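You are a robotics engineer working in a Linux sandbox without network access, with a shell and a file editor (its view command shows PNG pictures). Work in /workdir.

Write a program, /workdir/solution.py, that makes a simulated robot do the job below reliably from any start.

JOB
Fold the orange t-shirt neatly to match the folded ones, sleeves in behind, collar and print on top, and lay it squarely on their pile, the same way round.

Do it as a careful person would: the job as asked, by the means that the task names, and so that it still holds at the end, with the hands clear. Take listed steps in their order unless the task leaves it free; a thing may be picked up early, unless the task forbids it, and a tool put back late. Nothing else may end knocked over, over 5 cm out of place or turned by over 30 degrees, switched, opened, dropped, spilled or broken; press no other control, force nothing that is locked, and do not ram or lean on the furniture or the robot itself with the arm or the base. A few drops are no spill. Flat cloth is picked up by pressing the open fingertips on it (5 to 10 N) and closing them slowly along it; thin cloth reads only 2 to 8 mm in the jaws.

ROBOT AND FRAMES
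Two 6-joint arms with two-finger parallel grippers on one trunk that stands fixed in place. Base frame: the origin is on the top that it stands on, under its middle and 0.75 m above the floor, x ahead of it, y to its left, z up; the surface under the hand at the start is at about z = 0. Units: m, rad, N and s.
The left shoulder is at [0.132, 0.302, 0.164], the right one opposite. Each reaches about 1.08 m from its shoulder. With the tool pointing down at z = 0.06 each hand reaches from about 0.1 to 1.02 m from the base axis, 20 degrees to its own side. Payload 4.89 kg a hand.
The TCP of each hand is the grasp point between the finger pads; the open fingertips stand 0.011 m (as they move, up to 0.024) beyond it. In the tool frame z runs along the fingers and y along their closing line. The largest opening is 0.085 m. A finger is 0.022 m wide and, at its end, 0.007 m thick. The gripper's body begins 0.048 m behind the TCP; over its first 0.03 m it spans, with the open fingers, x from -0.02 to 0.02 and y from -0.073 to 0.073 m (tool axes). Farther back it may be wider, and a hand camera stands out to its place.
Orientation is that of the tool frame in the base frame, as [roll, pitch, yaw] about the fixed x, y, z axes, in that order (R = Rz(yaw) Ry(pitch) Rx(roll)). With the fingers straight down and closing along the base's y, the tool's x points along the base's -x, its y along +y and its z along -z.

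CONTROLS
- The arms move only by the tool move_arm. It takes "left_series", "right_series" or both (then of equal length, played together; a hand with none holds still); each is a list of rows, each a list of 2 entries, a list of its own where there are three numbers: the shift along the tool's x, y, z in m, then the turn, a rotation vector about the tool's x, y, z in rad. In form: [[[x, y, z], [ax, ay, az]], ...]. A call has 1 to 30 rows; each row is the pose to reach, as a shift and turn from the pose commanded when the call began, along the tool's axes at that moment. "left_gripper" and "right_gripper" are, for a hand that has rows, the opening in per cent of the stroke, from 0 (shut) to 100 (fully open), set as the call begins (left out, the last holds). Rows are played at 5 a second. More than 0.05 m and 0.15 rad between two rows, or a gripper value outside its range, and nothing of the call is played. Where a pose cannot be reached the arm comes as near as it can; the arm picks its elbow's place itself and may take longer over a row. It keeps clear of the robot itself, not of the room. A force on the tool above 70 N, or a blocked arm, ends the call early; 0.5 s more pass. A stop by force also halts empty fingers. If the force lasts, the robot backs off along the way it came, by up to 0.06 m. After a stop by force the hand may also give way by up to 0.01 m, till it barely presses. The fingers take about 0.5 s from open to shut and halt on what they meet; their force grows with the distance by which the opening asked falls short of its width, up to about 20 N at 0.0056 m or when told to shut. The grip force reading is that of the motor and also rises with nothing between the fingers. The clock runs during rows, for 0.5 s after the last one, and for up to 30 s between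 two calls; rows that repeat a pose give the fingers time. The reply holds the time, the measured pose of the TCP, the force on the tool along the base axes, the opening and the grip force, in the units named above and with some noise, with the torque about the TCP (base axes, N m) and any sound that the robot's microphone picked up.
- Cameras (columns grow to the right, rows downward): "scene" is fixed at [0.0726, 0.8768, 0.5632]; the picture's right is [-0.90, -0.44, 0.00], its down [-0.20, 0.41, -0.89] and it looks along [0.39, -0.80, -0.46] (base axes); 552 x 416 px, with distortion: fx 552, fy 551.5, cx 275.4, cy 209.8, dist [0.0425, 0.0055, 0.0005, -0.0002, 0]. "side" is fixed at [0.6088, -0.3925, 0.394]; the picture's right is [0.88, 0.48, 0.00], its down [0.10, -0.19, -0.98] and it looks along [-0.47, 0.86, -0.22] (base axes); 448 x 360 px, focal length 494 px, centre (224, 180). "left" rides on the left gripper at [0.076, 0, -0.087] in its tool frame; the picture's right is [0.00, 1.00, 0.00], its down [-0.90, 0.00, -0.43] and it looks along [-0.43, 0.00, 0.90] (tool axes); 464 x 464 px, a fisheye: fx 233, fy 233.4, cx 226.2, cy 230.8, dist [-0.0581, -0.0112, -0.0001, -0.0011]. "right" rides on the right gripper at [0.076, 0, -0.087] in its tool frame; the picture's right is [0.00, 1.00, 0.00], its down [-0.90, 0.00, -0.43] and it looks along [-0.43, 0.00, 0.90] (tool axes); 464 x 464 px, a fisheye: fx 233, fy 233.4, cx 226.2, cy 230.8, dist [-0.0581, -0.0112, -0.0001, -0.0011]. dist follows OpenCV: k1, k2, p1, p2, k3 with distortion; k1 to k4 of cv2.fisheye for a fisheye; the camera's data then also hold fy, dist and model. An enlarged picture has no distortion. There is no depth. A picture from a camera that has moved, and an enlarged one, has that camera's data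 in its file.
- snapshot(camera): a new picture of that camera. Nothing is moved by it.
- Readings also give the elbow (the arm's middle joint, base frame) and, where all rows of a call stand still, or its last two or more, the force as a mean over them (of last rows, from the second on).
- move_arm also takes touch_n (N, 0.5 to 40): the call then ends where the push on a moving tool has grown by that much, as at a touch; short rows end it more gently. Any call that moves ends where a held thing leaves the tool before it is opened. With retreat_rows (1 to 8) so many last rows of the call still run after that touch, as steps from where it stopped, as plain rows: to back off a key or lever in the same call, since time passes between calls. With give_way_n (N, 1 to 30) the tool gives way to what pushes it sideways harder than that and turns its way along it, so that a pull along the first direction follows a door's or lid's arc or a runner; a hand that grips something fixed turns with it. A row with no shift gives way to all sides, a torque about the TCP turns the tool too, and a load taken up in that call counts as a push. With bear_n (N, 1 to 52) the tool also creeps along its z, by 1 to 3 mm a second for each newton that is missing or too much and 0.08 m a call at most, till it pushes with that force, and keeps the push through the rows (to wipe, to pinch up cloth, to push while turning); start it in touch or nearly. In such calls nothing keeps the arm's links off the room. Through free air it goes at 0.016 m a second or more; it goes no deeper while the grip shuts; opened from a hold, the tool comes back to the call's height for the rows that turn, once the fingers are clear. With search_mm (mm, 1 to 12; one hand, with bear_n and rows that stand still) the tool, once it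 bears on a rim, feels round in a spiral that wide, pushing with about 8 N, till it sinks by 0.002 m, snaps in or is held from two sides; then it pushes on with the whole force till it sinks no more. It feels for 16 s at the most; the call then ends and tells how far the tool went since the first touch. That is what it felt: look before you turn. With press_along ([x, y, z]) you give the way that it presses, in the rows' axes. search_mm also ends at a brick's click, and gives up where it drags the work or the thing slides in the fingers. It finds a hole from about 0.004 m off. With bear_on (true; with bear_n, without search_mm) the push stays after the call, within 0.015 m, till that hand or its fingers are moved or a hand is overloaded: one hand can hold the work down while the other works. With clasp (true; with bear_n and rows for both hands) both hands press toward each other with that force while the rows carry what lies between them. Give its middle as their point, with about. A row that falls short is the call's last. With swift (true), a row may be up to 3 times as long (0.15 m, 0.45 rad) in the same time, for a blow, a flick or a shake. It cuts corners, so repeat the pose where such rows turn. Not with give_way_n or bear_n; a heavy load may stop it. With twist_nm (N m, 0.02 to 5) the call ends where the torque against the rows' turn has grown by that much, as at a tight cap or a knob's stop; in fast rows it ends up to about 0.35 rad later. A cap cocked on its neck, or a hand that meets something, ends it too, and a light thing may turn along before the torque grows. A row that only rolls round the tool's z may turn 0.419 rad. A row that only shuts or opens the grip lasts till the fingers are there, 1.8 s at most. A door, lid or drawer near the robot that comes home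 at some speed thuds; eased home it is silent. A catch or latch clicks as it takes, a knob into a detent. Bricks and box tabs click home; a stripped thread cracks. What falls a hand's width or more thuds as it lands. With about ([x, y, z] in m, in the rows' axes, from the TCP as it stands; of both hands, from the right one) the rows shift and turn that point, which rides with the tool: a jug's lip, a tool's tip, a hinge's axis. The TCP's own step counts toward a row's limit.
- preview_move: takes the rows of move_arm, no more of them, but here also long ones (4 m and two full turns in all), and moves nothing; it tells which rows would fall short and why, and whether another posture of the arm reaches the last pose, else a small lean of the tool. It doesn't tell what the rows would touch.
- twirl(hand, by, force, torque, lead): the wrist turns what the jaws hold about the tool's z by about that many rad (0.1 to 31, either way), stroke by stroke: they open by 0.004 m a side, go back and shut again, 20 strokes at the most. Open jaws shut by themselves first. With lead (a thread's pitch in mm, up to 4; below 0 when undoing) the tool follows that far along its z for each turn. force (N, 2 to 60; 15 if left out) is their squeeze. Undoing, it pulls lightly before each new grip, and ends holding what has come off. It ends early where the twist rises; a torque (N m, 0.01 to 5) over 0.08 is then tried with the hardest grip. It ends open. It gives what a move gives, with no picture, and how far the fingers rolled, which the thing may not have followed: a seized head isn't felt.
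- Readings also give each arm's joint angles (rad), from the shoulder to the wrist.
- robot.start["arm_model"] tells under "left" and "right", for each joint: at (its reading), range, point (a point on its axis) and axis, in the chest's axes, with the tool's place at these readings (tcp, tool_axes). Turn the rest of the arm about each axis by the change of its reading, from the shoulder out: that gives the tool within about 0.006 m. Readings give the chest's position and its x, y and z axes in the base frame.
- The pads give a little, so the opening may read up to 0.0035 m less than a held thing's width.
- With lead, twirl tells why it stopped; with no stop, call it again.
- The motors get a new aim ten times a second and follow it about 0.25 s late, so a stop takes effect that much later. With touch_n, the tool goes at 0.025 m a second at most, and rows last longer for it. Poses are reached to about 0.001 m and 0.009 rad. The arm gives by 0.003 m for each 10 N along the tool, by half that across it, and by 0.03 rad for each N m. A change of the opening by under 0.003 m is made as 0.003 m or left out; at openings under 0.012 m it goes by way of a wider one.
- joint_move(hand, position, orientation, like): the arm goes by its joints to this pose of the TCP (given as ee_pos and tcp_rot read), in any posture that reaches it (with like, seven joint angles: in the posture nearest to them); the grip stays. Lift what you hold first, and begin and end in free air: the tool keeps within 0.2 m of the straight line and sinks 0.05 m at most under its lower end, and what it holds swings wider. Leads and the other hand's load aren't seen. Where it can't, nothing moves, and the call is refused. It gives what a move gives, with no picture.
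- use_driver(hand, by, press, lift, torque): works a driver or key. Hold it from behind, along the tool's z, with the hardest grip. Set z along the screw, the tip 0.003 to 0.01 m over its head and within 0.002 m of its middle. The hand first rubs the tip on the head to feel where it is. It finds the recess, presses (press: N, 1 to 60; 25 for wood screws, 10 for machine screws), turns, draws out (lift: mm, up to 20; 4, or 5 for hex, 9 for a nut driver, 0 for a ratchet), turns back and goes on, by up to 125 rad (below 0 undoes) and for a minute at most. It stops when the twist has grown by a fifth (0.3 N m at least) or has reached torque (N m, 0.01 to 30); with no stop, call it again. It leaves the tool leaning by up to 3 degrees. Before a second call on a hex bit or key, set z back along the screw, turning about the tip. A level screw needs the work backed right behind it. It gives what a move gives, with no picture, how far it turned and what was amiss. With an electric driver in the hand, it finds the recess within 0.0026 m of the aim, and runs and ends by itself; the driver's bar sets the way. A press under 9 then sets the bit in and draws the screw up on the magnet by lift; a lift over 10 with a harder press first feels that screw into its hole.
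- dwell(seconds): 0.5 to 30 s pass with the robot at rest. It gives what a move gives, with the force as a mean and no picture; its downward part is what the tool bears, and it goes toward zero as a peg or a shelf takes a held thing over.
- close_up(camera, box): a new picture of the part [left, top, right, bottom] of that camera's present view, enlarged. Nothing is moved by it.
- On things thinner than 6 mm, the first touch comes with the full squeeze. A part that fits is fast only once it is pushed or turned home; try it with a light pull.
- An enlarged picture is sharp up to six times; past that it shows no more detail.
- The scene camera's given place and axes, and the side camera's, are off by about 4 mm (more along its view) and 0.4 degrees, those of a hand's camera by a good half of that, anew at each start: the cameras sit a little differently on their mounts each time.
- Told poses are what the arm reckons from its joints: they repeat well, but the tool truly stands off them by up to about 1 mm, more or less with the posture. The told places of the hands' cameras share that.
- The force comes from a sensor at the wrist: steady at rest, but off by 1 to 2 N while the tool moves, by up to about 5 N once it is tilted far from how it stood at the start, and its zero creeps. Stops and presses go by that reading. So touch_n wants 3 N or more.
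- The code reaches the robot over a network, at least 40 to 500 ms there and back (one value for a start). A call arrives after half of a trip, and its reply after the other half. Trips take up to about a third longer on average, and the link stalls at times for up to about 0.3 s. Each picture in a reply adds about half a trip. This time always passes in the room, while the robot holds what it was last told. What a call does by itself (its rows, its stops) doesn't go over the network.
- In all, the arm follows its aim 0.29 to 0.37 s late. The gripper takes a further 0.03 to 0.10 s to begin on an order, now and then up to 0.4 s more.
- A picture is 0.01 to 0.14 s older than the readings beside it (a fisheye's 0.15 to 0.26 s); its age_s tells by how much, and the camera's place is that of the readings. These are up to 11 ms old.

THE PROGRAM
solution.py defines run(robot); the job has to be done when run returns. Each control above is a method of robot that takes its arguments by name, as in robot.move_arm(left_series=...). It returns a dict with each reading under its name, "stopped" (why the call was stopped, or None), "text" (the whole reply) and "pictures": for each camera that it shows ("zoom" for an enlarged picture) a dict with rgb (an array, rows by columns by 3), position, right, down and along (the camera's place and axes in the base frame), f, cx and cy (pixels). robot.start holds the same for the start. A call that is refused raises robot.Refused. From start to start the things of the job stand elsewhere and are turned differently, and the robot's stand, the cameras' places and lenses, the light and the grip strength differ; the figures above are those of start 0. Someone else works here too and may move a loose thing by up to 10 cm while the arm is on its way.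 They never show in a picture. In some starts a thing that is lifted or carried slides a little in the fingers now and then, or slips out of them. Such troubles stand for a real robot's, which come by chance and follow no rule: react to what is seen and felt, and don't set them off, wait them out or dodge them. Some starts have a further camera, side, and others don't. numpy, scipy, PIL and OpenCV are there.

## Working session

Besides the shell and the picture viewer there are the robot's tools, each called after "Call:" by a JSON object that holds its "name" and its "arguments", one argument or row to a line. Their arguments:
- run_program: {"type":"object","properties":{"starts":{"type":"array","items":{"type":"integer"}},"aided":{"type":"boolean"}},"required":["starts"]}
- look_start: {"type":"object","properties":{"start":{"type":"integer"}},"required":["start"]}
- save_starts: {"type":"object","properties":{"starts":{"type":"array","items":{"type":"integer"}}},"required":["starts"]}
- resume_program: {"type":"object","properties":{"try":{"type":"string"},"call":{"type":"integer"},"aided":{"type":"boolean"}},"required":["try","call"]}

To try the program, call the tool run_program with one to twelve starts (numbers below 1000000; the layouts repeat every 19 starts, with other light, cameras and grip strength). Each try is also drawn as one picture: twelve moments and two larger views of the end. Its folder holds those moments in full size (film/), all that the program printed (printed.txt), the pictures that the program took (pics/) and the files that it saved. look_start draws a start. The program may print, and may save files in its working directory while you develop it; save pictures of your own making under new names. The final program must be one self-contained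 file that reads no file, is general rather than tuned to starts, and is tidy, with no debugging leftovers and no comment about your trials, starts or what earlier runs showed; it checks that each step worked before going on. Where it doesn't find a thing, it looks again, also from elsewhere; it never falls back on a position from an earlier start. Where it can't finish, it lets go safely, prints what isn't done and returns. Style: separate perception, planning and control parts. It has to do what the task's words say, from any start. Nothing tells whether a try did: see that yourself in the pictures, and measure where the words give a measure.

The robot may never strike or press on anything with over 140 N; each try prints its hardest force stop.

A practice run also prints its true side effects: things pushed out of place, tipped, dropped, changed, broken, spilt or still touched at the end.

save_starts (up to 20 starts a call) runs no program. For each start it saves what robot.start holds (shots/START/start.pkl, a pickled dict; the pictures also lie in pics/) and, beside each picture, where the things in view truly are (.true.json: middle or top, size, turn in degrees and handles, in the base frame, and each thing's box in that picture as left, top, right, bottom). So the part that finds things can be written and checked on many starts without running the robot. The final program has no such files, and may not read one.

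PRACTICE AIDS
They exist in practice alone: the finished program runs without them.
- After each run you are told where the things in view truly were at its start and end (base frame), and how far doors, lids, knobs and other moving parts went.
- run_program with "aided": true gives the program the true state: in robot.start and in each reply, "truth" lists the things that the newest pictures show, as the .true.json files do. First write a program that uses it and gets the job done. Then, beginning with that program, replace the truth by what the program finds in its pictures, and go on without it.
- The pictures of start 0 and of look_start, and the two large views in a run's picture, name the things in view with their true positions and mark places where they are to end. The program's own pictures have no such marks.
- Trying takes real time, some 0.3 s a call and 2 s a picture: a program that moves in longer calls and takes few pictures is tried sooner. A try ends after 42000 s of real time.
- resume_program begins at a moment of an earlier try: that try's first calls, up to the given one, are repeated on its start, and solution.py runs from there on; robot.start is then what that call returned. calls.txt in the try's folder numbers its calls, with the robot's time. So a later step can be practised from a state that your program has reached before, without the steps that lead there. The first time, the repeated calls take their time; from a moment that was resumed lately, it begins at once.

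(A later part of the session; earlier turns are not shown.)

```bash
cd /workdir; cat src/2_planning.py
```

```text
# ======================================================================================================
# Planning
# ======================================================================================================

LEAST_GAP, WANTED_GAP = 0.006, 0.04
ROW_SHIFT, ROW_TURN = 0.046, 0.145
TRAVEL_HEIGHT, STANDBY_HEIGHT, PINCH_HEIGHT = 0.16, 0.42, 0.026
LEANS = 0.1 * np.array([pair for pair in itertools.product(range(-5, 6), repeat=2) if np.hypot(*pair) < 5.2])
TRAILER, HANDOVER = 0.135, 0.33


@dataclass
class Room:
    """The table, the pile and a map of the distance from other things."""

    table: Table
    pile: Packet
    clutter: np.ndarray

    def free(self, points):
        """How far these places on the table are from the robot's feet and from other things."""
        post = [post_gap(np.insert(points, 2, z, axis=-1)) for z in (0.0, 0.095)]
        feet = [length(points - SHOULDER[hand][:2]) - BALL_RADII[0] for hand in HANDS]
        return np.min(post + feet + [sample(self.clutter, points)], axis=0)

    def off_pile(self, points):
        return box_distance(self.pile.frame.to_local(points), self.pile.size)


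@dataclass
class Move:
    """What is to be done with the cloth. Each option has one track of poses for every place to be pinched."""

    options: list
    opening: float
    release: float
    stretch: bool = False
    undo_on_slip: bool = False


@dataclass
class Carry:
    """A move given to the hands. Their paths run from above the cloth onto it, and end with two poses off it."""

    paths: dict
    standby: dict
    cost: float
    gap: float


def grid(along, across):
    return np.array(list(itertools.product(along, across)), float)


def search(cost, guesses, spread, rounds=7, count=150):
    """The cheapest of many candidates that are scattered ever more closely round the best ones so far."""
    random, best = np.random.default_rng(0), np.asarray(guesses, float)
    for scale in np.geomspace(1.0, 0.12, rounds):
        parents = best[random.integers(len(best), size=count)]
        candidates = np.concatenate([best, parents + scale * np.asarray(spread) * random.normal(size=parents.shape)])
        costs = cost(candidates)
        best = candidates[np.argsort(costs)[:8]]
    return best[0], costs.min()


def subdivide(knots, rows=1):
    """Poses between these knots, at most so many rows of a call apart."""
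    knots = np.asarray(knots, float)
    steps = np.diff(knots, axis=0)
    sizes = np.maximum(length(steps[..., :3]) / ROW_SHIFT, (np.abs(steps[..., 3]) + length(steps[..., 4:])) / ROW_TURN)
    counts = np.ceil(sizes.reshape(len(steps), -1).max(-1) / rows + 1e-9).astype(int)
    return np.concatenate([knots[:1]] + [np.linspace(a, b, n + 1)[1:] for a, b, n in zip(knots, knots[1:], counts)])


def lifted(pose, height):
    return np.array([*pose[:2], max(pose[2], height), *pose[3:]])


def swing_to(hand, place):
    return heading(place - SHOULDER[hand][:2])


# ---------------------------------------- Room for the arms -------------------------------------------

def crowding(gap):
    return 300 * shortfall(gap, WANTED_GAP) ** 2 + 1e4 * shortfall(gap, WANTED_GAP / 2) ** 2


def arm_gap(hand, poses, table):
    """An arm's balls, and its least gap to the post, the window, its own links and its joints' limits."""
    balls, slack = arm_balls(hand, poses)
    arm = balls[..., ARM_BALLS, :]
    around = np.minimum(post_gap(arm) - BERTH_RADII[ARM_BALLS], table.window_gap(arm) - BALL_RADII[ARM_BALLS]).min(-1)
    own = ball_gap(balls[..., WRIST_BALLS, :], BERTH_RADII[WRIST_BALLS] + 0.007, balls[..., NEAR_BALLS, :], BERTH_RADII[NEAR_BALLS])
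    return balls, np.min([slack, around, own], axis=0)


def arms_apart(balls, other_balls):
    return ball_gap(balls, BERTH_RADII, other_balls, BERTH_RADII)


def both_gaps(poses, table):
    """The gaps of each arm and between them, for poses whose last axis but one runs over the hands."""
    (left, left_gap), (right, right_gap) = (arm_gap(hand, poses[..., i, :], table) for i, hand in enumerate(HANDS))
    return np.array([left_gap, right_gap, arms_apart(left, right)])


def plan_transit(start, goal, table):
    """Paths for both empty hands that stay above the cloth and clear of everything."""
    start, goal = (np.array([poses[hand] for hand in HANDS]) for poses in (start, {**start, **goal}))
    first, last = (np.array([lifted(pose, TRAVEL_HEIGHT) for pose in poses]) for poses in (start, goal))
    straight = np.linspace(first, last, 4)

    def cost(detours):
        knots = straight + np.pad(detours, ((0, 0), (1, 1), (0, 0), (0, 0)))
        poses = np.concatenate([np.linspace(knots[:, i], knots[:, i + 1], 6, axis=1)[:, 1:] for i in range(3)], axis=1)
        steps = np.diff(knots, axis=1)
        way = (length(steps[..., :3]) + 0.25 * length(steps[..., 3:])).sum((1, 2))
        awkward = 100 * shortfall(knots[..., 2], TRAVEL_HEIGHT) + 10 * shortfall(0.6, length(knots[..., 4:]))
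        return crowding(both_gaps(poses, table)).sum((0, 2)) + 0.5 * way + awkward[:, 1:3].sum((1, 2))

    detour = np.zeros((2, 2, 6))
    wanted = min(both_gaps(np.array([start, goal]), table).min(), WANTED_GAP) - 0.012
    for spread in (0.0, 0.5, 1.0, 1.5):
        if spread:
            detour = search(cost, [detour], spread * np.array([0.08, 0.08, 0.08, 0.3, 0.15, 0.15]), count=60)[0]
        knots = [start, first, *(straight[1:3] + detour), last, goal] if spread else [start, first, last, goal]
        rows = subdivide([knots[0]] + [b for a, b in zip(knots, knots[1:]) if b is goal or np.abs(b - a).max() > 0])
        gap = both_gaps(rows, table).min()
        if gap > wanted:
            break
    if gap < min(wanted, LEAST_GAP):
        raise Trouble("there is no free way for the arms")
    return dict(zip(HANDS, rows.swapaxes(0, 1)))


def camera_of(poses):
    axes = tool_axes(poses)
    return poses[..., :3] + axes @ CAMERA_PLACE, axes


def plan_standby(hand, pose, other_poses, table, watched=None):
    """A pose for the idle hand, out of the other's way and out of its sight of the watched points."""
    other_balls = arm_balls(OTHER[hand], other_poses)[0]

    def cost(poses):
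        balls, gap = arm_gap(hand, poses, table)
        apart = arms_apart(balls[:, None], other_balls).min(-1) - 0.03
        beside = length(poses[:, None, :2] - other_poses[:, :2]).min(-1)
        total = crowding(gap - 0.01) + crowding(apart) + 10 * shortfall(beside, 0.28) ** 2
        if watched is not None:
            total += 10 * hidden(camera_of(other_poses)[0], watched, balls, BALL_RADII + 0.01).mean(-1)
        astray = shortfall(table.inside(poses[:, :2]), -0.15) + shortfall(poses[:, 0], 0.1)
        return total + 5 * astray + 0.2 * length(poses[:, :2] - pose[:2]) + 0.05 * np.abs(poses[:, 3] - pose[3])

    places = [pose[:2]] + [SHOULDER[hand][:2] + 0.4 * unit(angle) for angle in np.linspace(-1.2, 1.2, 7)]
    guesses = [(*place, STANDBY_HEIGHT, pose[3], 0, 0) for place in places]
    return search(cost, guesses, (0.08, 0.08, 0, 0.6, 0, 0), rounds=4, count=60)[0]


def plan_view(places, poses, table, tried=()):
    """The hand that sees all these places best, and poses for it and the other. Tried poses are avoided."""
    points, middle = np.insert(places, 2, 0.0, axis=-1), (places.min(0) + places.max(0)) / 2

    def cost(hand, views):
        (camera, axes), (balls, gap) = camera_of(views), arm_gap(hand, views, table)
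        rays = (points - camera[:, None]) @ axes
        off_axis = np.arccos(rays @ CAMERA_AXIS / length(rays) / length(CAMERA_AXIS))
        cut_off = shortfall(FIELD_OF_VIEW - 0.07, off_axis) + shortfall(0.5, np.arctan2(-rays[..., 0], rays[..., 2]))
        behind = hidden(camera, points, balls[:, :WRIST_BALLS.start], BALL_RADII[:WRIST_BALLS.start] + 0.008)
        behind |= hidden(camera, points, POST_BALLS[::2, :3], POST_BALLS[::2, 3] + 0.008)
        slant = length(camera[:, :2] - middle) / camera[:, 2]
        way = length(views[:, :3] - poses[hand][:3]) + 0.25 * np.abs(views[:, 3] - poses[hand][3])
        repeated = sum(shortfall(length(views[:, :2] - pose[:2]), 0.15) for pose in tried)
        return (crowding(gap - 0.01) + 8 * cut_off.max(-1) + 6 * behind.mean(-1) + 3 * slant ** 2 + 8 * repeated
                + 3 * (camera[:, 2] - 0.4) ** 2 + 10 * shortfall(views[:, 2], 0.26) + 0.15 * way
                + 0.4 * (views[:, 4:] ** 2).sum(-1))

    choices = []
    for hand in HANDS:
        yaws = swing_to(hand, middle) + np.linspace(-2.4, 2.4, 13)
        guesses = [(*(middle + CAMERA_PLACE[0] * unit(yaw)), 0.38, yaw, 0, 0) for yaw in yaws]
        view, total = search(lambda views: cost(hand, views), guesses, (0.06, 0.06, 0.05, 0.3, 0.15, 0.15), count=200)
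        choices.append((total, hand, view))
    _, hand, view = min(choices)
    return hand, {hand: view, OTHER[hand]: plan_standby(OTHER[hand], poses[OTHER[hand]], view[None], table, points)}


class Leaning:
    """The ways in which a hand may lean along a track. At the pinch both fingertips have to touch."""

    def __init__(self, hand, track, table, pinch=None):
        self.poses = np.repeat(track[:, None], len(LEANS), axis=1)
        self.poses[..., 4:] += turned(LEANS, track[:, None, 3])
        self.balls, self.gaps = arm_gap(hand, self.poses, table)
        self.costs = crowding(self.gaps) + (LEANS ** 2).sum(-1) + 10 * shortfall(0.65, length(self.poses[..., 4:]))
        if pinch is None:
            self.costs[0, LEANS.any(-1)] = np.inf
        else:
            self.costs[pinch] += np.where(LEANS[:, 1] == 0, 3 * LEANS[:, 0] ** 2, np.inf)

    def best(self, other_balls=None):
        """The cheapest run of leans beside the other arm: its poses, balls, cost and least gap."""
        apart = np.ones_like(self.gaps) if other_balls is None else arms_apart(self.balls, other_balls[:, None])
        costs, changes = self.costs + crowding(apart), 3 * ((LEANS[:, None] - LEANS) ** 2).sum(-1)
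        totals = [costs[0]]
        for cost in costs[1:]:
            totals.append(cost + (totals[-1] + changes).min(-1))
        picks = [np.argmin(totals[-1])]
        for total in totals[-2::-1]:
            picks.insert(0, np.argmin(total + changes[picks[0]]))
        run = np.arange(len(picks)), picks
        return self.poses[run], self.balls[run], totals[-1].min(), min(self.gaps[run].min(), apart[run].min())


def lean_together(leanings):
    """A carry by one hand or by two that lean in turn to make room for each other."""
    runs = {hand: leaning.best() for hand, leaning in leanings.items()}
    if len(runs) == 2 and arms_apart(runs["left"][1], runs["right"][1]).min() < WANTED_GAP:
        for hand in HANDS * 2:
            runs[hand] = leanings[hand].best(runs[OTHER[hand]][1])
    paths, _, costs, gaps = zip(*runs.values())
    return Carry(dict(zip(runs, paths)), {}, sum(costs), min(gaps))


def with_leaving(track):
    """A track with two more poses that draw the opened fingers forward and up out of the cloth."""
    last = track[-1]
    forward = unit(heading(last - track[-2]))
    out = last + (*(0.02 * forward), 0.04, 0, 0, 0)
    return np.vstack([track, out, lifted(out, out[2] + 0.06) * (1, 1, 1, 1, 0.5, 0.5)])


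def carries_of(tracks, table):
    """Every way to share these tracks among the hands and to turn the hands on them."""
    leanings = {}
    for (index, track), hand in itertools.product(enumerate(tracks), HANDS):
        track = with_leaving(np.vstack([track[0] + (0, 0, 0.09, 0, 0, 0), track]))
        roll = np.mean(swing_to(hand, track[:, :2]) - track[:, 3]) / np.pi
        turns = [(0, 0, 0, np.pi * halves, 0, 0) for halves in (np.floor(roll), np.floor(roll) + 1)]
        leanings[index, hand] = [Leaning(hand, track + turn, table, pinch=1) for turn in turns]
    return [lean_together(dict(zip(hands, choice))) for hands in itertools.permutations(HANDS, len(tracks))
            for choice in itertools.product(*(leanings[key] for key in enumerate(hands)))]


def plan_carry(move, poses, table):
    """The option, the hands and their turns with which a move has the most room."""
    carries = []
    for rank, tracks in enumerate(move.options):
        for carry in carries_of(tracks, table):
            carry.cost += 0.5 * rank + sum(0.03 * abs(path[0, 3] - poses[hand][3]) for hand, path in carry.paths.items())
            carries.append(carry)
        if min(carry.cost for carry in carries) < 0.5 * (rank + 1) + 1:
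            break
    carries = [carry for carry in carries if carry.gap > LEAST_GAP]
    if not carries:
        raise Trouble("the arms have no room to handle the shirt where it lies")
    carry = min(carries, key=lambda carry: carry.cost)
    for hand in set(HANDS) - set(carry.paths):
        carry.standby[hand] = plan_standby(hand, poses[hand], carry.paths[OTHER[hand]][::2], table)
    return carry


def narrowed(paths, apart, table):
    """These paths of both hands, drawn together wherever they are farther apart than given."""
    middle, half = (paths["left"] + paths["right"]) / 2, (paths["left"] - paths["right"]) / 2
    half[:, :2] *= np.minimum(apart / 2 / length(half[:, :2]), 1.0)[:, None]
    return lean_together({hand: Leaning(hand, middle + SIDE[hand] * half, table) for hand in HANDS}).paths


# ---------------------------------------- What the cloth is to do -------------------------------------

def plan_lane(room):
    """Where the shirt is to be spread: a frame at its hem, pointing to its collar and on toward the pile."""
    pile = room.pile.frame
    entry = pile.to_base((0.25, 0.0))

    def cost(lanes):
        def at(along, across):
            return lanes[:, None, :2] + turned(grid(along, across), lanes[:, None, 2])

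        swept = np.hstack([at(np.linspace(0.0, 0.37, 7), np.linspace(-0.21, 0.21, 7)), at((0.44,), np.linspace(-0.14, 0.14, 5))])
        spans = np.hstack([length(at((0.0, 0.2, 0.42), (0.0,)) - SHOULDER[hand][:2]) for hand in HANDS])
        margins = (room.table.inside(at((0.0, 0.4), (-HEM_HALF, HEM_HALF))),
                   room.table.inside(at((0.27, 0.38), (-SLEEVE_END, SLEEVE_END)), sill=0.06),
                   room.free(swept) + 0.01, room.off_pile(swept), spans - 0.2, 0.84 - spans)
        least = np.array([margin.min(-1) for margin in margins])
        cramped = (400 * shortfall(least, 0.05) ** 2 + 5000 * shortfall(least, 0.015) ** 2).sum(0)
        onward = heading(entry - at((0.215,), (0.0,))[:, 0])
        bends = wrap(onward - lanes[:, 2]) ** 2 + wrap(pile.angle + np.pi - onward) ** 2
        return cramped + 0.4 * bends - 2.5 * np.minimum(np.abs(np.cos(lanes[:, 2])), 0.6)

    def folding_cost(lane):
        moves = [plan_half_fold(grid((0.42,), (SHOULDER_PINCH, -SHOULDER_PINCH)), lane)] + [
            plan_side_fold([(0.012, side * HEM_HALF), (SLEEVE_MIDDLE, side * SLEEVE_END)], lane, side, room.table) for side in (1, -1)]
        return sum(min(carry.cost for tracks in move.options[:2] for carry in carries_of(tracks, room.table)) for move in moves)

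    places = grid(np.arange(0.1, 0.75, 0.03), np.arange(-0.5, 0.5, 0.03))
    found = [search(cost, np.insert(places, 2, angle, axis=1), (0.02, 0.02, 0.03)) for angle in np.radians(np.arange(-180, 180, 10))]
    lanes = [(total, Frame(lane[:2], lane[2])) for lane, total in sorted(found, key=lambda pair: pair[1])[:8]]
    return min(lanes, key=lambda pair: pair[0] + 0.6 * folding_cost(pair[1]))[1]


def plan_draw_out(heap, lane, depth):
    """Lift the heap by its middle and drag it along the lane, with the side of its cuff to the right."""
    middle, cuff = find_cuff(heap)
    turn = wrap(lane.angle - cuff + 0.84)
    way = [lane.pose(along, 0.0, z, QUARTER) for along, z in ((0.11, 0.36), (0.1, 0.29), (0.38, 0.06))]
    yaws = lane.angle + QUARTER - np.array([turn, turn - np.copysign(2 * np.pi, turn)])
    return Move([[subdivide([(*middle, depth, yaw, 0, 0), (*middle, 0.22, yaw, 0, 0), *way], rows=2)] for yaw in yaws], STROKE, 0.07)


def pair_tracks(left, right, lane, way, yaw):
    """Tracks for two pinches that are lifted and then carried abreast in the lane. Each knot of the way has
    the place of their middle, along and across, their height and their distance from it."""
    start, half = Frame((left + right) / 2, heading(right - left) + QUARTER), length(right - left) / 2
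    angle = start.angle + wrap(lane.angle - start.angle)
    knots = [(*start.to_base((along, 0.0)), z, start.angle, half, 0) for along, z in ((0.0, PINCH_HEIGHT), (0.03, 0.11))]
    knots += [(*lane.to_base((along, across)), z, angle, apart, 0) for along, across, z, apart in way]
    x, y, z, angle, half, zero = subdivide(knots, rows=2).T
    return [np.stack([x - side * half * np.sin(angle), y + side * half * np.cos(angle), z, angle + yaw, zero, zero], -1)
            for side in (1, -1)]


def plan_corner_lift(corners, cloth, lane):
    """Lift the cloth by two corners, stretch it, and drag it along the lane so that its other side is up."""
    left, right = (corner + 0.018 * unit(heading(cloth.centre - corner)) for corner in corners)
    way = ((0.12, 0.48, length(right - left) / 2 + 0.015), (0.12, 0.48, 0.21), (0.0, 0.46, 0.21), (0.02, 0.41, 0.21),
           (0.22, 0.2, 0.19), (0.36, 0.06, 0.15))
    ways = [[(along, skew * (0.26 - along), z, half) for along, z, half in way] for skew in (0.0, 0.25, -0.25)]
    return Move([pair_tracks(left, right, lane, way, QUARTER) for way in ways], 0.05, 0.04, stretch=True)


def plan_hem_lift(hem, lane):
    """Lift the shirt by the ends of its hem till it hangs free, and lay it down along the lane."""
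    frame, half = Frame(hem.mean(0), heading(hem[1] - hem[0]) + QUARTER), length(hem[1] - hem[0]) / 2
    left, right = frame.to_base(grid((0.008,), (half - 0.018, 0.018 - half)))
    way = ((0.3, 0.42), (0.37, 0.57), (0.43, 0.56), (0.408, 0.44), (0.048, 0.06), (0.008, 0.032))
    return Move([pair_tracks(left, right, lane, [(along, 0.0, z, HEM_HALF - 0.018) for along, z in way], 0.0)], 0.04, 0.03)


def fold_track(first, last, yaw, rise, landing, rows):
    """An arc from one place to another on which the wrist comes to lead the fingers."""
    turn = np.linspace(0, np.pi, rows + 1)[:, None]
    share = (1 - np.cos(turn)) / 2
    z = PINCH_HEIGHT + share * (landing - PINCH_HEIGHT) + rise * np.sin(turn)
    return np.hstack([first + share * (last - first), z, yaw + 0 * z, 0.47 * turn / np.pi * unit(heading(last - first))])


def plan_side_fold(edges, frame, side, table):
    """Fold one side over its fold line by these places on its edge, given in the shirt's frame."""
    choices = []
    for along, across in edges:
        flap = side * across - 0.011 - FOLD_LINE
        first, last = frame.to_base([(along, side * (FOLD_LINE + flap)), (along, side * (FOLD_LINE - flap))])
        yaws = (0.0, QUARTER) if table.inside(first) > 0.015 else (QUARTER,)
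        choices.append([fold_track(first, last, frame.angle + yaw, 0.8 * max(flap, 0.02), 0.036, 10) for yaw in yaws])
    return Move(list(itertools.product(*choices)), 0.035, 0.03)


def plan_half_fold(shoulders, frame):
    """Bring the shoulders, given in the shirt's frame, over onto the hem."""
    ends = [frame.to_base([(along - 0.008, across), (BODY_LENGTH + 0.003 - along, across)]) for along, across in shoulders]
    return Move([[fold_track(first, last, frame.angle + yaw, 0.17, 0.045, 18) for (first, last), yaw in zip(ends, yaws)]
                 for yaws in QUARTER + grid(*[(0.0, 0.35, -0.35)] * 2)], 0.04, 0.05, undo_on_slip=True)


def tow_course(packet, room):
    """Places and headings for a hand that draws the packet by its fold onto the pile, as one draws a trailer."""
    pile = room.pile
    first, start = packet.frame.angle + np.pi, packet.frame.to_base((0.008 - packet.size[0] / 2, 0.0))
    last, goal = first + wrap(pile.frame.angle - packet.frame.angle), pile.frame.to_base((0.02 - pile.size[0] / 2, 0.0))
    shares, body = np.linspace(0, 1, 31), grid((-0.02, -0.11, -0.21), (-0.09, 0.09))

    def course(numbers):
        angles = np.interp(shares, np.linspace(0, 1, len(numbers) + 1), [first, *numbers[1:], last])
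        rolled = np.cumsum(unit((angles[1:] + angles[:-1]) / 2), axis=0) * numbers[0] / (len(shares) - 1)
        return start + np.vstack([(0, 0), rolled]) + TRAILER * (unit(angles) - unit(first)), angles

    def faults(numbers):
        places, angles = course(numbers)
        outline, remaining = places[:, None] + turned(body, angles[:, None]), numbers[0] * (1 - shares)
        lined_up = np.interp(remaining, (0.1, 0.22, 0.36), (1.0, 0.5, 0.0))
        margins = (room.free(outline) - 0.015, room.table.inside(outline) - 0.01, room.free(places)[:, None] - 0.1,
                   room.off_pile(outline) * np.interp(remaining, (0.35, 0.45), (0.0, 1.0))[:, None])
        return np.concatenate([500 * (places[-1] - goal), 2 * np.diff(angles) / np.sqrt(numbers[0]), [numbers[0]],
                               5 * lined_up * (angles - last), *(25 * shortfall(margin, 0.0).ravel() for margin in margins)])

    across = first + wrap(heading(pile.frame.to_base((0.3, 0.0)) - start) - first)
    guess = [length(goal - start) + 0.15, *np.interp(np.arange(1, 10), (0, 3, 6, 10), (first, across, last, last))]
    return course(optimize.least_squares(faults, guess, bounds=([0.1] + [-np.inf] * 9, np.inf), max_nfev=60).x)


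def plan_tow(packet, room):
    """Slide the packet along the table and up onto the pile. Where that is cramped for one hand, stop short of
    the pile for the other to take over."""
    places, angles = tow_course(packet, room)
    way = np.concatenate([[0], np.cumsum(length(np.diff(places, axis=0)))])
    options = []
    for end in [way[-1]] + [way[-1] - HANDOVER] * int(way[-1] > HANDOVER + 0.15):
        steps = np.linspace(0, end, round(end / 0.03) + 1)
        x, y, yaw = (np.interp(steps, way, values) for values in (*places.T, angles + QUARTER))
        z = np.interp(way[-1] - steps, (0.0, 0.04, 0.12, 0.235, 0.32), (0.085, 0.105, 0.12, 0.115, 0.045))
        options.append([np.stack([x, y, np.minimum(z, PINCH_HEIGHT + 0.9 * steps), yaw, 0 * z, 0 * z], axis=-1)])
    return Move(options, 0.05, 0.05)
```

```bash
cd /workdir; cat src/3_control.py; cat dev/wrap.py; cat dev/v1.py; cat build.sh; cat dev/ed.py
```

```text
# ======================================================================================================
# Control
# ======================================================================================================

EMPTY, PINCH_FORCE, TAUT_FORCE, RELEASE_OPENING = 0.0008, 6.0, 3.0, 0.022
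SLIPPED, TOUCHED = "left the tool", "as much as was asked"


def part(paths, rows):
    return {hand: path[rows] for hand, path in paths.items()}


def raised(poses, by):
    return {hand: pose + (0, 0, by, 0, 0, 0) for hand, pose in poses.items()}


class Arms:
    """Both arms and their grippers, moved through poses in the base frame."""

    def __init__(self, robot):
        self.robot, self.reading = robot, robot.start
        self.poses = {hand: self.measured(hand) for hand in HANDS}

    def measured(self, hand):
        axes = Rotation.from_euler("xyz", self.reading[f"{hand}_tcp_rot"]).as_matrix()
        lean = np.arccos(np.clip(-axes[2, 2], -1, 1)) * unit(heading(-axes[:, 2]))
        upright = FINGERS_DOWN @ tool_axes(np.array([0, 0, 0, 0, *lean])).T @ axes
        joints = self.reading[f"{hand}_joint angles"]
        roughly = SIDE[hand] * (joints[6] - joints[0])
        return np.array([*self.reading[f"{hand}_ee_pos"], roughly + wrap(heading(-upright[:, 0]) - roughly), *lean])

    def opening(self, hand):
        return self.reading[f"{hand}_opening"]

    def push(self, hand):
        return self.reading[f"{hand}_force"][2]

    def view(self, hand, level):
        picture = self.robot.snapshot(camera=hand)["pictures"][hand]
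        return View(picture, [arm_balls(arm, self.poses[arm], self.opening(arm))[0] for arm in HANDS], level)

    def play(self, paths, opening, manner):
        """One call through as many of these rows as it takes. Returns how many were played."""
        series = {}
        for hand, rows in paths.items():
            axes = tool_axes(self.poses[hand])
            turns = Rotation.from_matrix(axes.T @ tool_axes(rows)).as_rotvec()
            series[hand] = np.stack([(rows[:, :3] - self.poses[hand][:3]) @ axes, turns], axis=1)
        jumps = np.max([length(np.diff(rows[:, 1], axis=0)) for rows in series.values()], axis=0) > 0.149
        count = min(1 + np.argmax([*jumps, True]), 30)
        call = {f"{hand}_series": rows[:count].tolist() for hand, rows in series.items()}
        if opening is not None:
            call |= {f"{hand}_gripper": 100 * opening / STROKE for hand in paths}
        self.reading = self.robot.move_arm(**call, **manner)
        measured = {hand: self.measured(hand) for hand in paths}
        if self.reading["stopped"]:
            count = 1 + np.argmin(sum(length(paths[hand][:count] - measured[hand]) for hand in paths))
        for hand, rows in paths.items():
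            pose, error = rows[count - 1].copy(), measured[hand] - rows[count - 1]
            if self.reading["stopped"] or "bear_n" in manner or length(error[:3]) > 0.004:
                pose[:3] = measured[hand][:3]
            if length(error[3:]) > 0.02:
                pose[3:] = measured[hand][3:]
            self.poses[hand] = pose
        if self.reading["stopped"] and not any(reason in self.reading["stopped"] for reason in (SLIPPED, TOUCHED)):
            raise Trouble("a hand was stopped on its way")
        return count

    def follow(self, paths, opening=None, **manner):
        """Moves the hands through their knots. Returns None, or what is left of the paths after a stop."""
        hands, knots = list(paths), np.stack([np.atleast_2d(path) for path in paths.values()], axis=1)
        while len(knots):
            knots = subdivide([[self.poses[hand] for hand in hands], *knots])[1:]
            count = self.play(dict(zip(hands, knots.swapaxes(0, 1))), opening, manner)
            if self.reading["stopped"]:
                return dict(zip(hands, knots[min(count, len(knots) - 1):].swapaxes(0, 1)))
            knots, opening = knots[count:], None
        return None

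    def hold(self, hands, opening=None, **manner):
        self.follow({hand: self.poses[hand] for hand in hands}, opening, **manner)

    def travel(self, goal, table, opening):
        """Takes the empty hands to these poses and lets them come to rest."""
        for _ in range(2):
            paths = plan_transit(self.poses, goal, table)
            self.follow({hand: np.vstack([path[1:], path[-1]]) for hand, path in paths.items()}, opening)
            if all(length(self.poses[hand][:3] - pose[:3]) < 0.02 for hand, pose in goal.items()):
                return
            for hand in HANDS:
                away = unit(heading(self.poses[hand] - self.poses[OTHER[hand]]))
                self.follow({hand: self.poses[hand] + (*(0.04 * away), 0.02, 0, 0, 0)})
        raise Trouble("a hand could not get to its place")

    def pinch(self, poses, opening, force):
        """Presses the open fingertips on flat cloth and closes them along it."""
        unloaded = {hand: self.push(hand) for hand in poses}
        heights = {hand: fingertip_reach(opening, length(pose[4:])) + 0.002 for hand, pose in poses.items()}
        self.follow({hand: [(*pose[:2], heights[hand] + above, *pose[3:]) for above in (0.012, 0.0)]
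                     for hand, pose in poses.items()}, opening)
        light = [hand for hand in poses if self.push(hand) - unloaded[hand] < force / 2]
        if light:
            self.hold(light, bear_n=force)
        self.follow(raised({hand: self.poses[hand] for hand in poses}, 0.002), 0.0)

    def grasp(self, poses, opening):
        """Takes the cloth at these poses, a heap as it stands and flat cloth by pinching."""
        empty = poses
        for attempt in range(3):
            if attempt:
                self.follow(raised(empty, 0.02), opening)
            if min(pose[2] for pose in poses.values()) > 2 * PINCH_HEIGHT:
                self.follow(raised(empty, -0.025 * attempt))
                self.hold(empty, 0.0)
            else:
                self.pinch(empty, opening, PINCH_FORCE + 2 * attempt)
            empty = {hand: pose for hand, pose in poses.items() if self.opening(hand) < EMPTY}
            if not empty:
                return
        self.hold(poses, opening)
        self.follow(raised(poses, 0.09))
        raise Trouble("the fingers came up empty")

    def convey(self, paths, give_up=False):
        """Carries the cloth along these paths. Returns whether every hand has kept it."""
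        rest, kept = self.follow(paths), True
        while rest is not None:
            if give_up:
                return False
            rest, kept = self.follow(rest), False
        return kept and all(self.opening(hand) > EMPTY for hand in paths)

    def stretch(self, paths, table):
        """Lifts the cloth and draws the hands apart till it is taut. Returns the rest of the paths for that width."""
        apart = length((paths["left"] - paths["right"])[:, :2])
        top, widest = np.argmax(paths["left"][:, 2]), np.argmax(apart > apart.max() - 1e-6)
        if self.convey(part(paths, slice(top + 1))) and widest > top:
            self.follow(part(paths, slice(top + 1, widest + 1)), touch_n=TAUT_FORCE)
        taut = length((self.poses["left"] - self.poses["right"])[:2])
        return narrowed(part(paths, slice(max(top, widest), None)), max(taut - 0.02, 0.16), table)

    def carry(self, carry, move, table):
        """Takes the cloth, carries it and lets it go. Returns whether it stayed in the fingers."""
        self.grasp(part(carry.paths, 1), move.opening)
        paths = part(carry.paths, slice(2, None))
        if move.stretch:
            paths = self.stretch(paths, table)
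        kept = self.convey(part(paths, slice(-2)), give_up=move.undo_on_slip)
        if move.undo_on_slip and not kept:
            hand, path = next(iter(carry.paths.items()))
            reached = np.argmin(length(path[1:-2, :3] - self.poses[hand][:3])) + 1
            paths = {hand: with_leaving(np.vstack([self.poses[hand], path[max(reached - 1, 1):0:-1] + (0, 0, 0.004, 0, 0, 0)]))
                     for hand, path in carry.paths.items()}
            self.convey(part(paths, slice(-2)))
        self.hold(paths, max(move.opening - 0.018, RELEASE_OPENING))
        self.follow(part(paths, slice(-2, None)))
        return kept

    def let_go(self):
        """Lowers whatever the hands hold onto the table, opens them and lifts them clear."""
        holding = [hand for hand in HANDS if EMPTY < self.opening(hand) < 0.02]
        if holding:
            self.follow({hand: self.poses[hand] * (1, 1, 0, 1, 1, 1) + (0, 0, 0.07, 0, 0, 0) for hand in holding})
            self.hold(holding, 0.05)
        self.follow({hand: lifted(pose, TRAVEL_HEIGHT) for hand, pose in self.poses.items()})


# ======================================================================================================
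# The job
# ======================================================================================================

LOOKOUTS = {"left": [(0.36, 0.36, 0.42, 0, 0, 0)], "right": [(0.3, 0.04, 0.42, 0, 0, 0)]}
LOOKOUT_BEHIND = {"right": [(0.22, -0.12, 0.45, 0, 0.09, 0), (0.1, -0.16, 0.46, 0, 0.26, 0)]}
LOOKING_OPENING = 0.05


class Job:
    """The steps of the job. Each looks first, and the next look checks what it did."""

    def __init__(self, robot):
        self.arms = Arms(robot)
        self.table = self.room = self.lane = self.shirt = None
        self.trust_next_look = False

    def look(self, places, level, tried=()):
        hand, poses = plan_view(places, self.arms.poses, self.table, tried)
        self.arms.travel(poses, self.table, LOOKING_OPENING)
        return self.arms.view(hand, level), poses[hand]

    def find(self, places, level, without=None):
        """The cloth nearest to these places. Where it is missing or partly hidden, it looks from elsewhere."""
        found, tried = [], []
        for _ in range(3):
            view, pose = self.look(places, level, tried)
            middle, tried = places.mean(0), tried + [pose]
            cloths = [cloth for cloth in find_cloths(view, self.table, without) if length(cloth.centre - middle) < 0.35]
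            if not cloths:
                places = middle + 1.4 * (places - middle)
                continue
            found.append(min(cloths, key=lambda cloth: length(cloth.centre - middle)))
            if found[-1].unseen < 0.02:
                break
            places = found[-1].surroundings(0.05)
        if not found:
            raise Trouble("the cloth is nowhere to be seen")
        return min(found, key=lambda cloth: cloth.unseen)

    def find_shirt(self, places, level=FLAT_LEVEL):
        self.shirt = self.find(places, level, self.room.pile)
        return self.shirt

    def find_pile(self):
        for margin in (0.03, 0.1):
            pile = fit_packet(self.find(self.room.pile.corners(margin), PILE_LEVEL))
            if pile is not None:
                self.room.pile = pile
                return
        raise Trouble("the pile could not be made out")

    def overview(self):
        views = []
        for lookouts in (LOOKOUTS, LOOKOUT_BEHIND):
            self.arms.follow({hand: knots + knots[-1:] for hand, knots in lookouts.items()}, STROKE)
            views += [self.arms.view(hand, 0.0) for hand in lookouts]
        return views

    def survey(self):
        """Finds the table, the pile, the shirt and what else lies about, and picks the lane."""
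        views = self.overview()
        self.table = find_table(views)
        glimpses = sorted((cloth for view in views for cloth in find_cloths(view, self.table)), key=lambda cloth: cloth.unseen)
        around = [place for place in 0.4 * unit(np.arange(8) * np.pi / 4) if self.table.inside(place) > 0]
        spots = [cloth.surroundings(0.02) for cloth in glimpses] + [place + grid(*[(-0.2, 0.2)] * 2) for place in around]
        pile, known = None, []
        for spot in spots:
            if (pile is None or self.shirt is None) and all(length(spot.mean(0) - cloth.centre) > 0.12 for cloth in known):
                with contextlib.suppress(Trouble):
                    known.append(self.find(spot, PILE_LEVEL))
                    packet = fit_packet(known[-1])
                    pile, self.shirt = pile or packet, self.shirt or (None if packet else known[-1])
        if pile is None or self.shirt is None:
            raise Trouble("the pile was not found" if pile is None else "the shirt was not found")
        self.room = Room(self.table, pile, distance_from(find_clutter(views, self.table, glimpses)))
        self.lane = plan_lane(self.room)

    def perform(self, move, level=FLAT_LEVEL):
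        """Makes a move, unless the shirt turns out to have been shifted. Returns whether it went as planned."""
        carry = plan_carry(move, self.arms.poses, self.table)
        self.arms.travel(part(carry.paths, 0) | carry.standby, self.table, move.opening)
        hand, path = next(iter(carry.paths.items()))
        if not self.trust_next_look and has_moved(self.shirt, self.arms.view(hand, level), self.table, path[1, :2]):
            self.trust_next_look = True
            raise Moved("the shirt was shifted")
        self.trust_next_look = False
        return self.arms.carry(carry, move, self.table)

    def spreading_move(self, cloth):
        if cloth.span < 0.26:
            return plan_draw_out(cloth, self.lane, 0.09), HEAP_LEVEL
        hem = find_hem(cloth)
        if hem is not None:
            return plan_hem_lift(hem, self.lane), FLAT_LEVEL
        corners = [cloth.farthest(self.lane.angle + np.pi - side * QUARTER / 2) for side in (1, -1)]
        return plan_corner_lift(corners, cloth, self.lane), FLAT_LEVEL

    def spread(self):
        """Works the shirt till it lies flat and face down. Returns its frame."""
        whole_lane = self.lane.to_base(grid((-0.02, 0.15, 0.32), (-0.23, 0.23)).tolist() + [(0.46, -0.15), (0.46, 0.15)])
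        for _ in range(8):
            frame, misfit = fit_shirt(self.shirt)
            if misfit < 0.015 and not self.shirt.shows_print:
                return frame
            try:
                self.perform(*self.spreading_move(self.shirt))
                self.find_shirt(whole_lane)
            except Moved:
                self.find_shirt(self.shirt.surroundings(0.08), HEAP_LEVEL if self.shirt.span < 0.26 else FLAT_LEVEL)
        raise Trouble("the shirt could not be spread flat")

    def fold_sides(self, frame):
        """Folds both sides and their sleeves onto the back. Returns the shirt's frame."""
        for side, folded in ((1, (1,)), (-1, (1, -1))):
            edges = side_edges(self.shirt, frame, side)
            for _ in range(4):
                with contextlib.suppress(Moved):
                    self.perform(plan_side_fold(edges, frame, side, self.table))
                frame, misfit = fit_shirt(self.find_shirt(self.shirt.surroundings(0.02)), frame, folded)
                edges = overhangs(self.shirt, frame, side)
                if not edges:
                    break
            if misfit > 0.03:
                raise Trouble("the sides could not be folded in")
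        return frame

    def fold_in_half(self, frame):
        """Folds the upper half over the lower one. Returns the packet."""
        for _ in range(3):
            places = self.shirt.surroundings(0.03)
            with contextlib.suppress(Moved):
                if self.perform(plan_half_fold(shoulder_edges(self.shirt, frame), frame)):
                    places = frame.to_base(grid((-0.04, 0.26), (-0.12, 0.12)))
            packet = fit_packet(self.find_shirt(places, PACKET_LEVEL))
            if packet is not None:
                return packet
            frame, misfit = fit_shirt(self.shirt, frame, (1, -1))
            if misfit > 0.025:
                break
        raise Trouble("the shirt could not be folded in half")

    def stack(self, packet):
        """Draws the packet onto the pile and checks that it lies squarely on it."""
        self.find_pile()
        self.perform(plan_tow(packet, self.room), PACKET_LEVEL)
        pile = self.room.pile
        top = fit_packet(self.find(pile.corners(0.04), STACKED_LEVEL))
        if top is None or box_distance(pile.frame.to_local(top.corners()), pile.size).max() > 0.03:
            raise Trouble("the shirt does not lie squarely on the pile")


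def run(robot):
    job = Job(robot)
    try:
        job.survey()
        job.stack(job.fold_in_half(job.fold_sides(job.spread())))
    except (Trouble, robot.Refused) as trouble:
        job.arms.let_go()
        print(f"Not done: {trouble}.")


# ---- development wrapper ----
import os as _os, sys as _sys, time as _time, pickle as _pickle, traceback as _tb, functools as _ft
_log=None; _n=[0]; _truth=[None]; _marks=[]; _imgs=[]; _job=[None]; _t=[0.0]
def _p(*a): print(*a,file=_log,flush=True)
def _r(x,n=3): return np.round(np.asarray(x,float),n).tolist()
class _Proxy:
    def __init__(s,r): s._r=r; s.start=r.start; s.Refused=r.Refused
    def __getattr__(s,name):
        f=getattr(s._r,name)
        def g(**k):
            t=_time.time(); _n[0]+=1
            try: r=f(**k)
            except Exception as e: _p('#%d REFUSED'%_n[0],name,e); raise
            if r.get('truth') is not None: _truth[0]=r['truth']
            if 't' in r: _t[0]=r['t']
            if name=='move_arm':
                hs=[h for h in HANDS if h+'_series' in k]
                extra=[l[:260] for l in r['text'].split('\n') if not l.startswith(('t:','left_','right_','chest')) and 'joints allow' not in l and not l.startswith(('stops so far','hardest press')) and l!=r['stopped']]
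                _p('  #%d t=%.1f (%.0fs) n=%d'%(_n[0],r['t'],_time.time()-t,len(k[hs[0]+'_series'])),*['%s=%s'%(a,v if isinstance(v,bool) else round(v,1)) for a,v in k.items() if 'series' not in a and a!='right_gripper' or a=='right_gripper' and len(hs)==1],
                   *['%s %s o=%.4f F=%s'%(h[0],_r(r[h+'_ee_pos']),r[h+'_opening'],r[h+'_force']) for h in hs],'STOP '+r['stopped'][:110] if r['stopped'] else '',*['NOTE '+e for e in extra if e.strip()])
            return r
        return g
def _tr():
    for t in _truth[0] or []:
        if t['name']=='orange t-shirt': _p('TRUTH c',t['centre'],'own',t.get('own_corners'),'neck',t.get('neck'),'open',t.get('lies_open'),'top',t.get('top_z'))
        elif 'folded' in t['name']: _p('PILE',{k:v for k,v in t.items() if k in('centre','top_z','turn','neck','corners')})
def _px(p): return tuple(int(round(v)) for v in (np.asarray(p)-MAP_CORNER)/CELL)
def _save():
    if not _imgs: return
    im,c,label,k=_imgs[-1]; im=im.transpose(1,0,2)[::-1,::-1]; x,y=_px(c); R,C=MAP_CELLS-1-x,MAP_CELLS-1-y; r=160
    im=np.pad(im,((r,r),(r,r),(0,0)))[R:R+2*r,C:C+2*r].copy(); cv2.putText(im,'%s #%d'%(label,k),(3,14),0,0.5,(0,255,255),1)
    cv2.imwrite('v%02d.png'%len(_imgs),im)
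def _mark(P,col,rad=1):
    if _imgs:
        for p in np.atleast_2d(P): cv2.circle(_imgs[-1][0],_px(p),rad,col,-1)
        _save()
def _wrap(owner,name,after=None,before=None):
    f=getattr(owner,name) if not isinstance(owner,dict) else owner[name]
    @_ft.wraps(f)
    def g(*a,**k):
        if before: before(*a,**k)
        t=_time.process_time()
        try: r=f(*a,**k)
        except Trouble as e: _p('TROUBLE in',name,':',e); raise
        if after: after(r,_time.process_time()-t,*a,**k)
        return r
    if isinstance(owner,dict): owner[name]=g
    else: setattr(owner,name,g)
_G=globals(); _views={}
def _after_cloths(r,dt,view,*a,**k):
    for c in r: _views[id(c)]=view
    while len(_views)>12: _views.pop(next(iter(_views)))
def _after_find(c,dt,*a,**k):
    v=_views[id(c)]; im=v.rgb[:,:,::-1].astype(np.uint8).copy(); im[~v.seen]=im[~v.seen]//2+np.uint8([60,0,0])
    for p in c.outline[::3]: im[_px(p)[::-1]]=(0,255,0)
    _imgs.append((im,c.centre,_os.getcwd().split('start')[-1],_n[0])); _save()
    _p('FOUND v%02d #%d c=%s area=%.3f span=%.3f unseen=%.2f white=%d'%(len(_imgs),_n[0],_r(c.centre),c.area,c.span,c.unseen,len(c.white))); _tr()
    j=_job[0]
    if j.room is not None: _pickle.dump((j.table.edges,j.room.pile.frame.origin,j.room.pile.frame.angle,j.room.pile.size,np.minimum(j.room.clutter,9).astype(np.float16),j.lane.origin,j.lane.angle),open('room.pkl','wb'))
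def _after_fit(r,dt,cloth,guess=None,folded=()):
    _p('FIT',folded,_r(r[0].origin),round(np.degrees(r[0].angle),1),'misfit %.3f'%r[1])
    if r[1]<0.05: _mark(r[0].to_base(shirt_outline(folded)),(255,255,0),0)
def _after_packet(r,dt,*a,**k):
    _p('PACKET',r and (_r(r.frame.origin),round(float(np.degrees(r.frame.angle)),1),_r(r.size)))
    if r: _mark(r.corners(),(255,255,0),2)
def _after_carry(c,dt,*a):
    _p('CARRY cost %.1f gap %.3f cpu %.1f'%(c.cost,c.gap,dt),*['%s %s yaw %.0f lean %s'%(h[0],_r(p[1,:2]),np.degrees(p[1,3]),_r(p[1,4:],2)) for h,p in c.paths.items()])
    for h,p in c.paths.items(): _mark(p[1,:2],(255,0,255) if h=='left' else (255,0,0),3)
_wrap(_G,'find_cloths',_after_cloths); _wrap(Job,'find',_after_find); _wrap(_G,'fit_shirt',_after_fit); _wrap(_G,'fit_packet',_after_packet); _wrap(_G,'plan_carry',_after_carry)
_wrap(_G,'find_table',lambda r,dt,*a:_p('TABLE',['%.0f:%.3f%s'%(np.degrees(heading(n)),d,'w'*w) for n,d,w in r.edges]))
_wrap(_G,'plan_lane',lambda r,dt,*a:_p('LANE',_r(r.origin),round(np.degrees(r.angle))))
_wrap(_G,'plan_view',lambda r,dt,*a:_p('  view',r[0],_r(r[1][r[0]],2),'cpu %.1f'%dt))
_wrap(_G,'plan_transit',lambda r,dt,*a:dt>0.3 and _p('  transit cpu %.1f'%dt))
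_wrap(_G,'has_moved',lambda r,dt,*a:r and _p('MOVED?'))
for _name in [k for k in list(_G) if k.startswith('plan_') and k not in('plan_carry','plan_view','plan_transit','plan_lane','plan_standby')]:
    _wrap(_G,_name,before=(lambda nm:lambda *a,**k:_job[0].lane and _p('STEP',nm,'after #%d t=%.0f'%(_n[0],_t[0])))(_name))
for _name in('grasp','travel','convey'): _wrap(Arms,_name)
_init=Job.__init__
def _newinit(s,r): _init(s,r); _job[0]=s
Job.__init__=_newinit
def _restore(job,path):
    e,o,a,sz,cl,lo,la=_pickle.load(open(path,'rb')); job.table=Table(e); job.room=Room(job.table,Packet(Frame(o,a),sz),cl.astype(np.float32)); job.lane=Frame(lo,la)
_run=run
def run(robot):
    global _log
    _log=open('log.txt','w'); t=_time.time(); _p(_time.ctime())
    try: (_G.get('_resume') or _run)(_Proxy(robot))
    except Exception: _p(_tb.format_exc()); print('CRASH')
    print('%.0f s real, t=%.0f'%(_time.time()-t,_t[0]))

_S=int(_os.getcwd().split('start')[-1]); _K=(_S//19)%3
def plan_tow(packet, room):
    _p('STEP plan_tow variant','ABC'[_K])
    places, angles = tow_course(packet, room)
    way = np.concatenate([[0], np.cumsum(length(np.diff(places, axis=0)))])
    steps = np.linspace(0, way[-1], round(way[-1] / 0.03) + 1)
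    x, y, yaw = (np.interp(steps, way, values) for values in (*places.T, angles + QUARTER))
    prof=[((0.0, 0.1, 0.17, 0.23, 0.3), (0.078, 0.078, 0.108, 0.108, 0.04)),((0.0,0.21,0.27),(0.078,0.082,0.04)),((0,0.03,0.2,0.24),(0.08,0.1,0.29,0.325))][_K]
    z = np.minimum(np.interp(way[-1] - steps, *prof), PINCH_HEIGHT + (0.7,0.7,2.5)[_K] * steps)
    lean = np.minimum(steps/0.1,1)[:,None]*(0.3 if _K<2 else np.interp(way[-1]-steps,(0,0.15),(0.3,0))[:,None])*unit(yaw-QUARTER)
    m=Move([[np.stack([x, y, z, yaw, *lean.T], axis=-1)]], 0.04); _split[0]=('tow',int(np.argmax(way[-1]-steps<0.29))-1); return m
_tc=tow_course
def tow_course(packet,room):
    return _tc(Packet(packet.frame,packet.size+(0.006,0)),room)
_split=[None]
_phl=plan_hem_lift
def plan_hem_lift(*a):
    m=_phl(*a); z=m.options[0][0][:,2]; _split[0]=('hem',int(np.flatnonzero(z>0.555)[-1])); return m
_cv=Arms.convey
def _convey(self,paths,give_up=False):
    s,_split[0]=_split[0],None
    if s is None: return _cv(self,paths,give_up)
    k=_cv(self,part(paths,slice(s[1])))
    if s[0]=='hem' and _S%2:
        rows={h:[self.poses[h]+(0,0,dz,0,0,0) for dz in (-0.05,0.03,-0.05,0.03,0,0,0)] for h in paths}; _p('SHAKE'); self.play({h:np.array(r) for h,r in rows.items()},None,{'swift':True})
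    for cam in (['scene']+(['side'] if 'side' in self.robot.start['pictures'] else []) if s[0]=='hem' else list(paths)):
        r=self.robot.snapshot(camera=cam); cv2.imwrite('x_%s_%s.png'%(s[0],cam),r['pictures'][cam]['rgb'][:,:,::-1])
    _p('AT',s[0]); _tr()
    return _cv(self,part(paths,slice(s[1],None))) and k
Arms.convey=_convey
#!/bin/bash
# usage: build.sh [dev [extra file]]
cd /workdir; cat src/[0-9]_*.py > solution.py
[ "$1" = dev ] && cat dev/wrap.py $2 >> solution.py
python -c "import ast;ast.parse(open('solution.py').read())"; wc -l solution.py
H,V,P,C='/workdir/src/0_head.py','/workdir/src/1_perception.py','/workdir/src/2_planning.py','/workdir/src/3_control.py'
def sub(f,a,b):
    s=open(f).read(); assert s.count(a)==1,(a,s.count(a)); open(f,'w').write(s.replace(a,b))
def block(f,first,until,new):
    s=open(f).read(); assert s.count(first)==1,(first,s.count(first)); i=s.index(first); j=s.index(until,i+1) if until else len(s); open(f,'w').write(s[:i]+new+s[j:])
```

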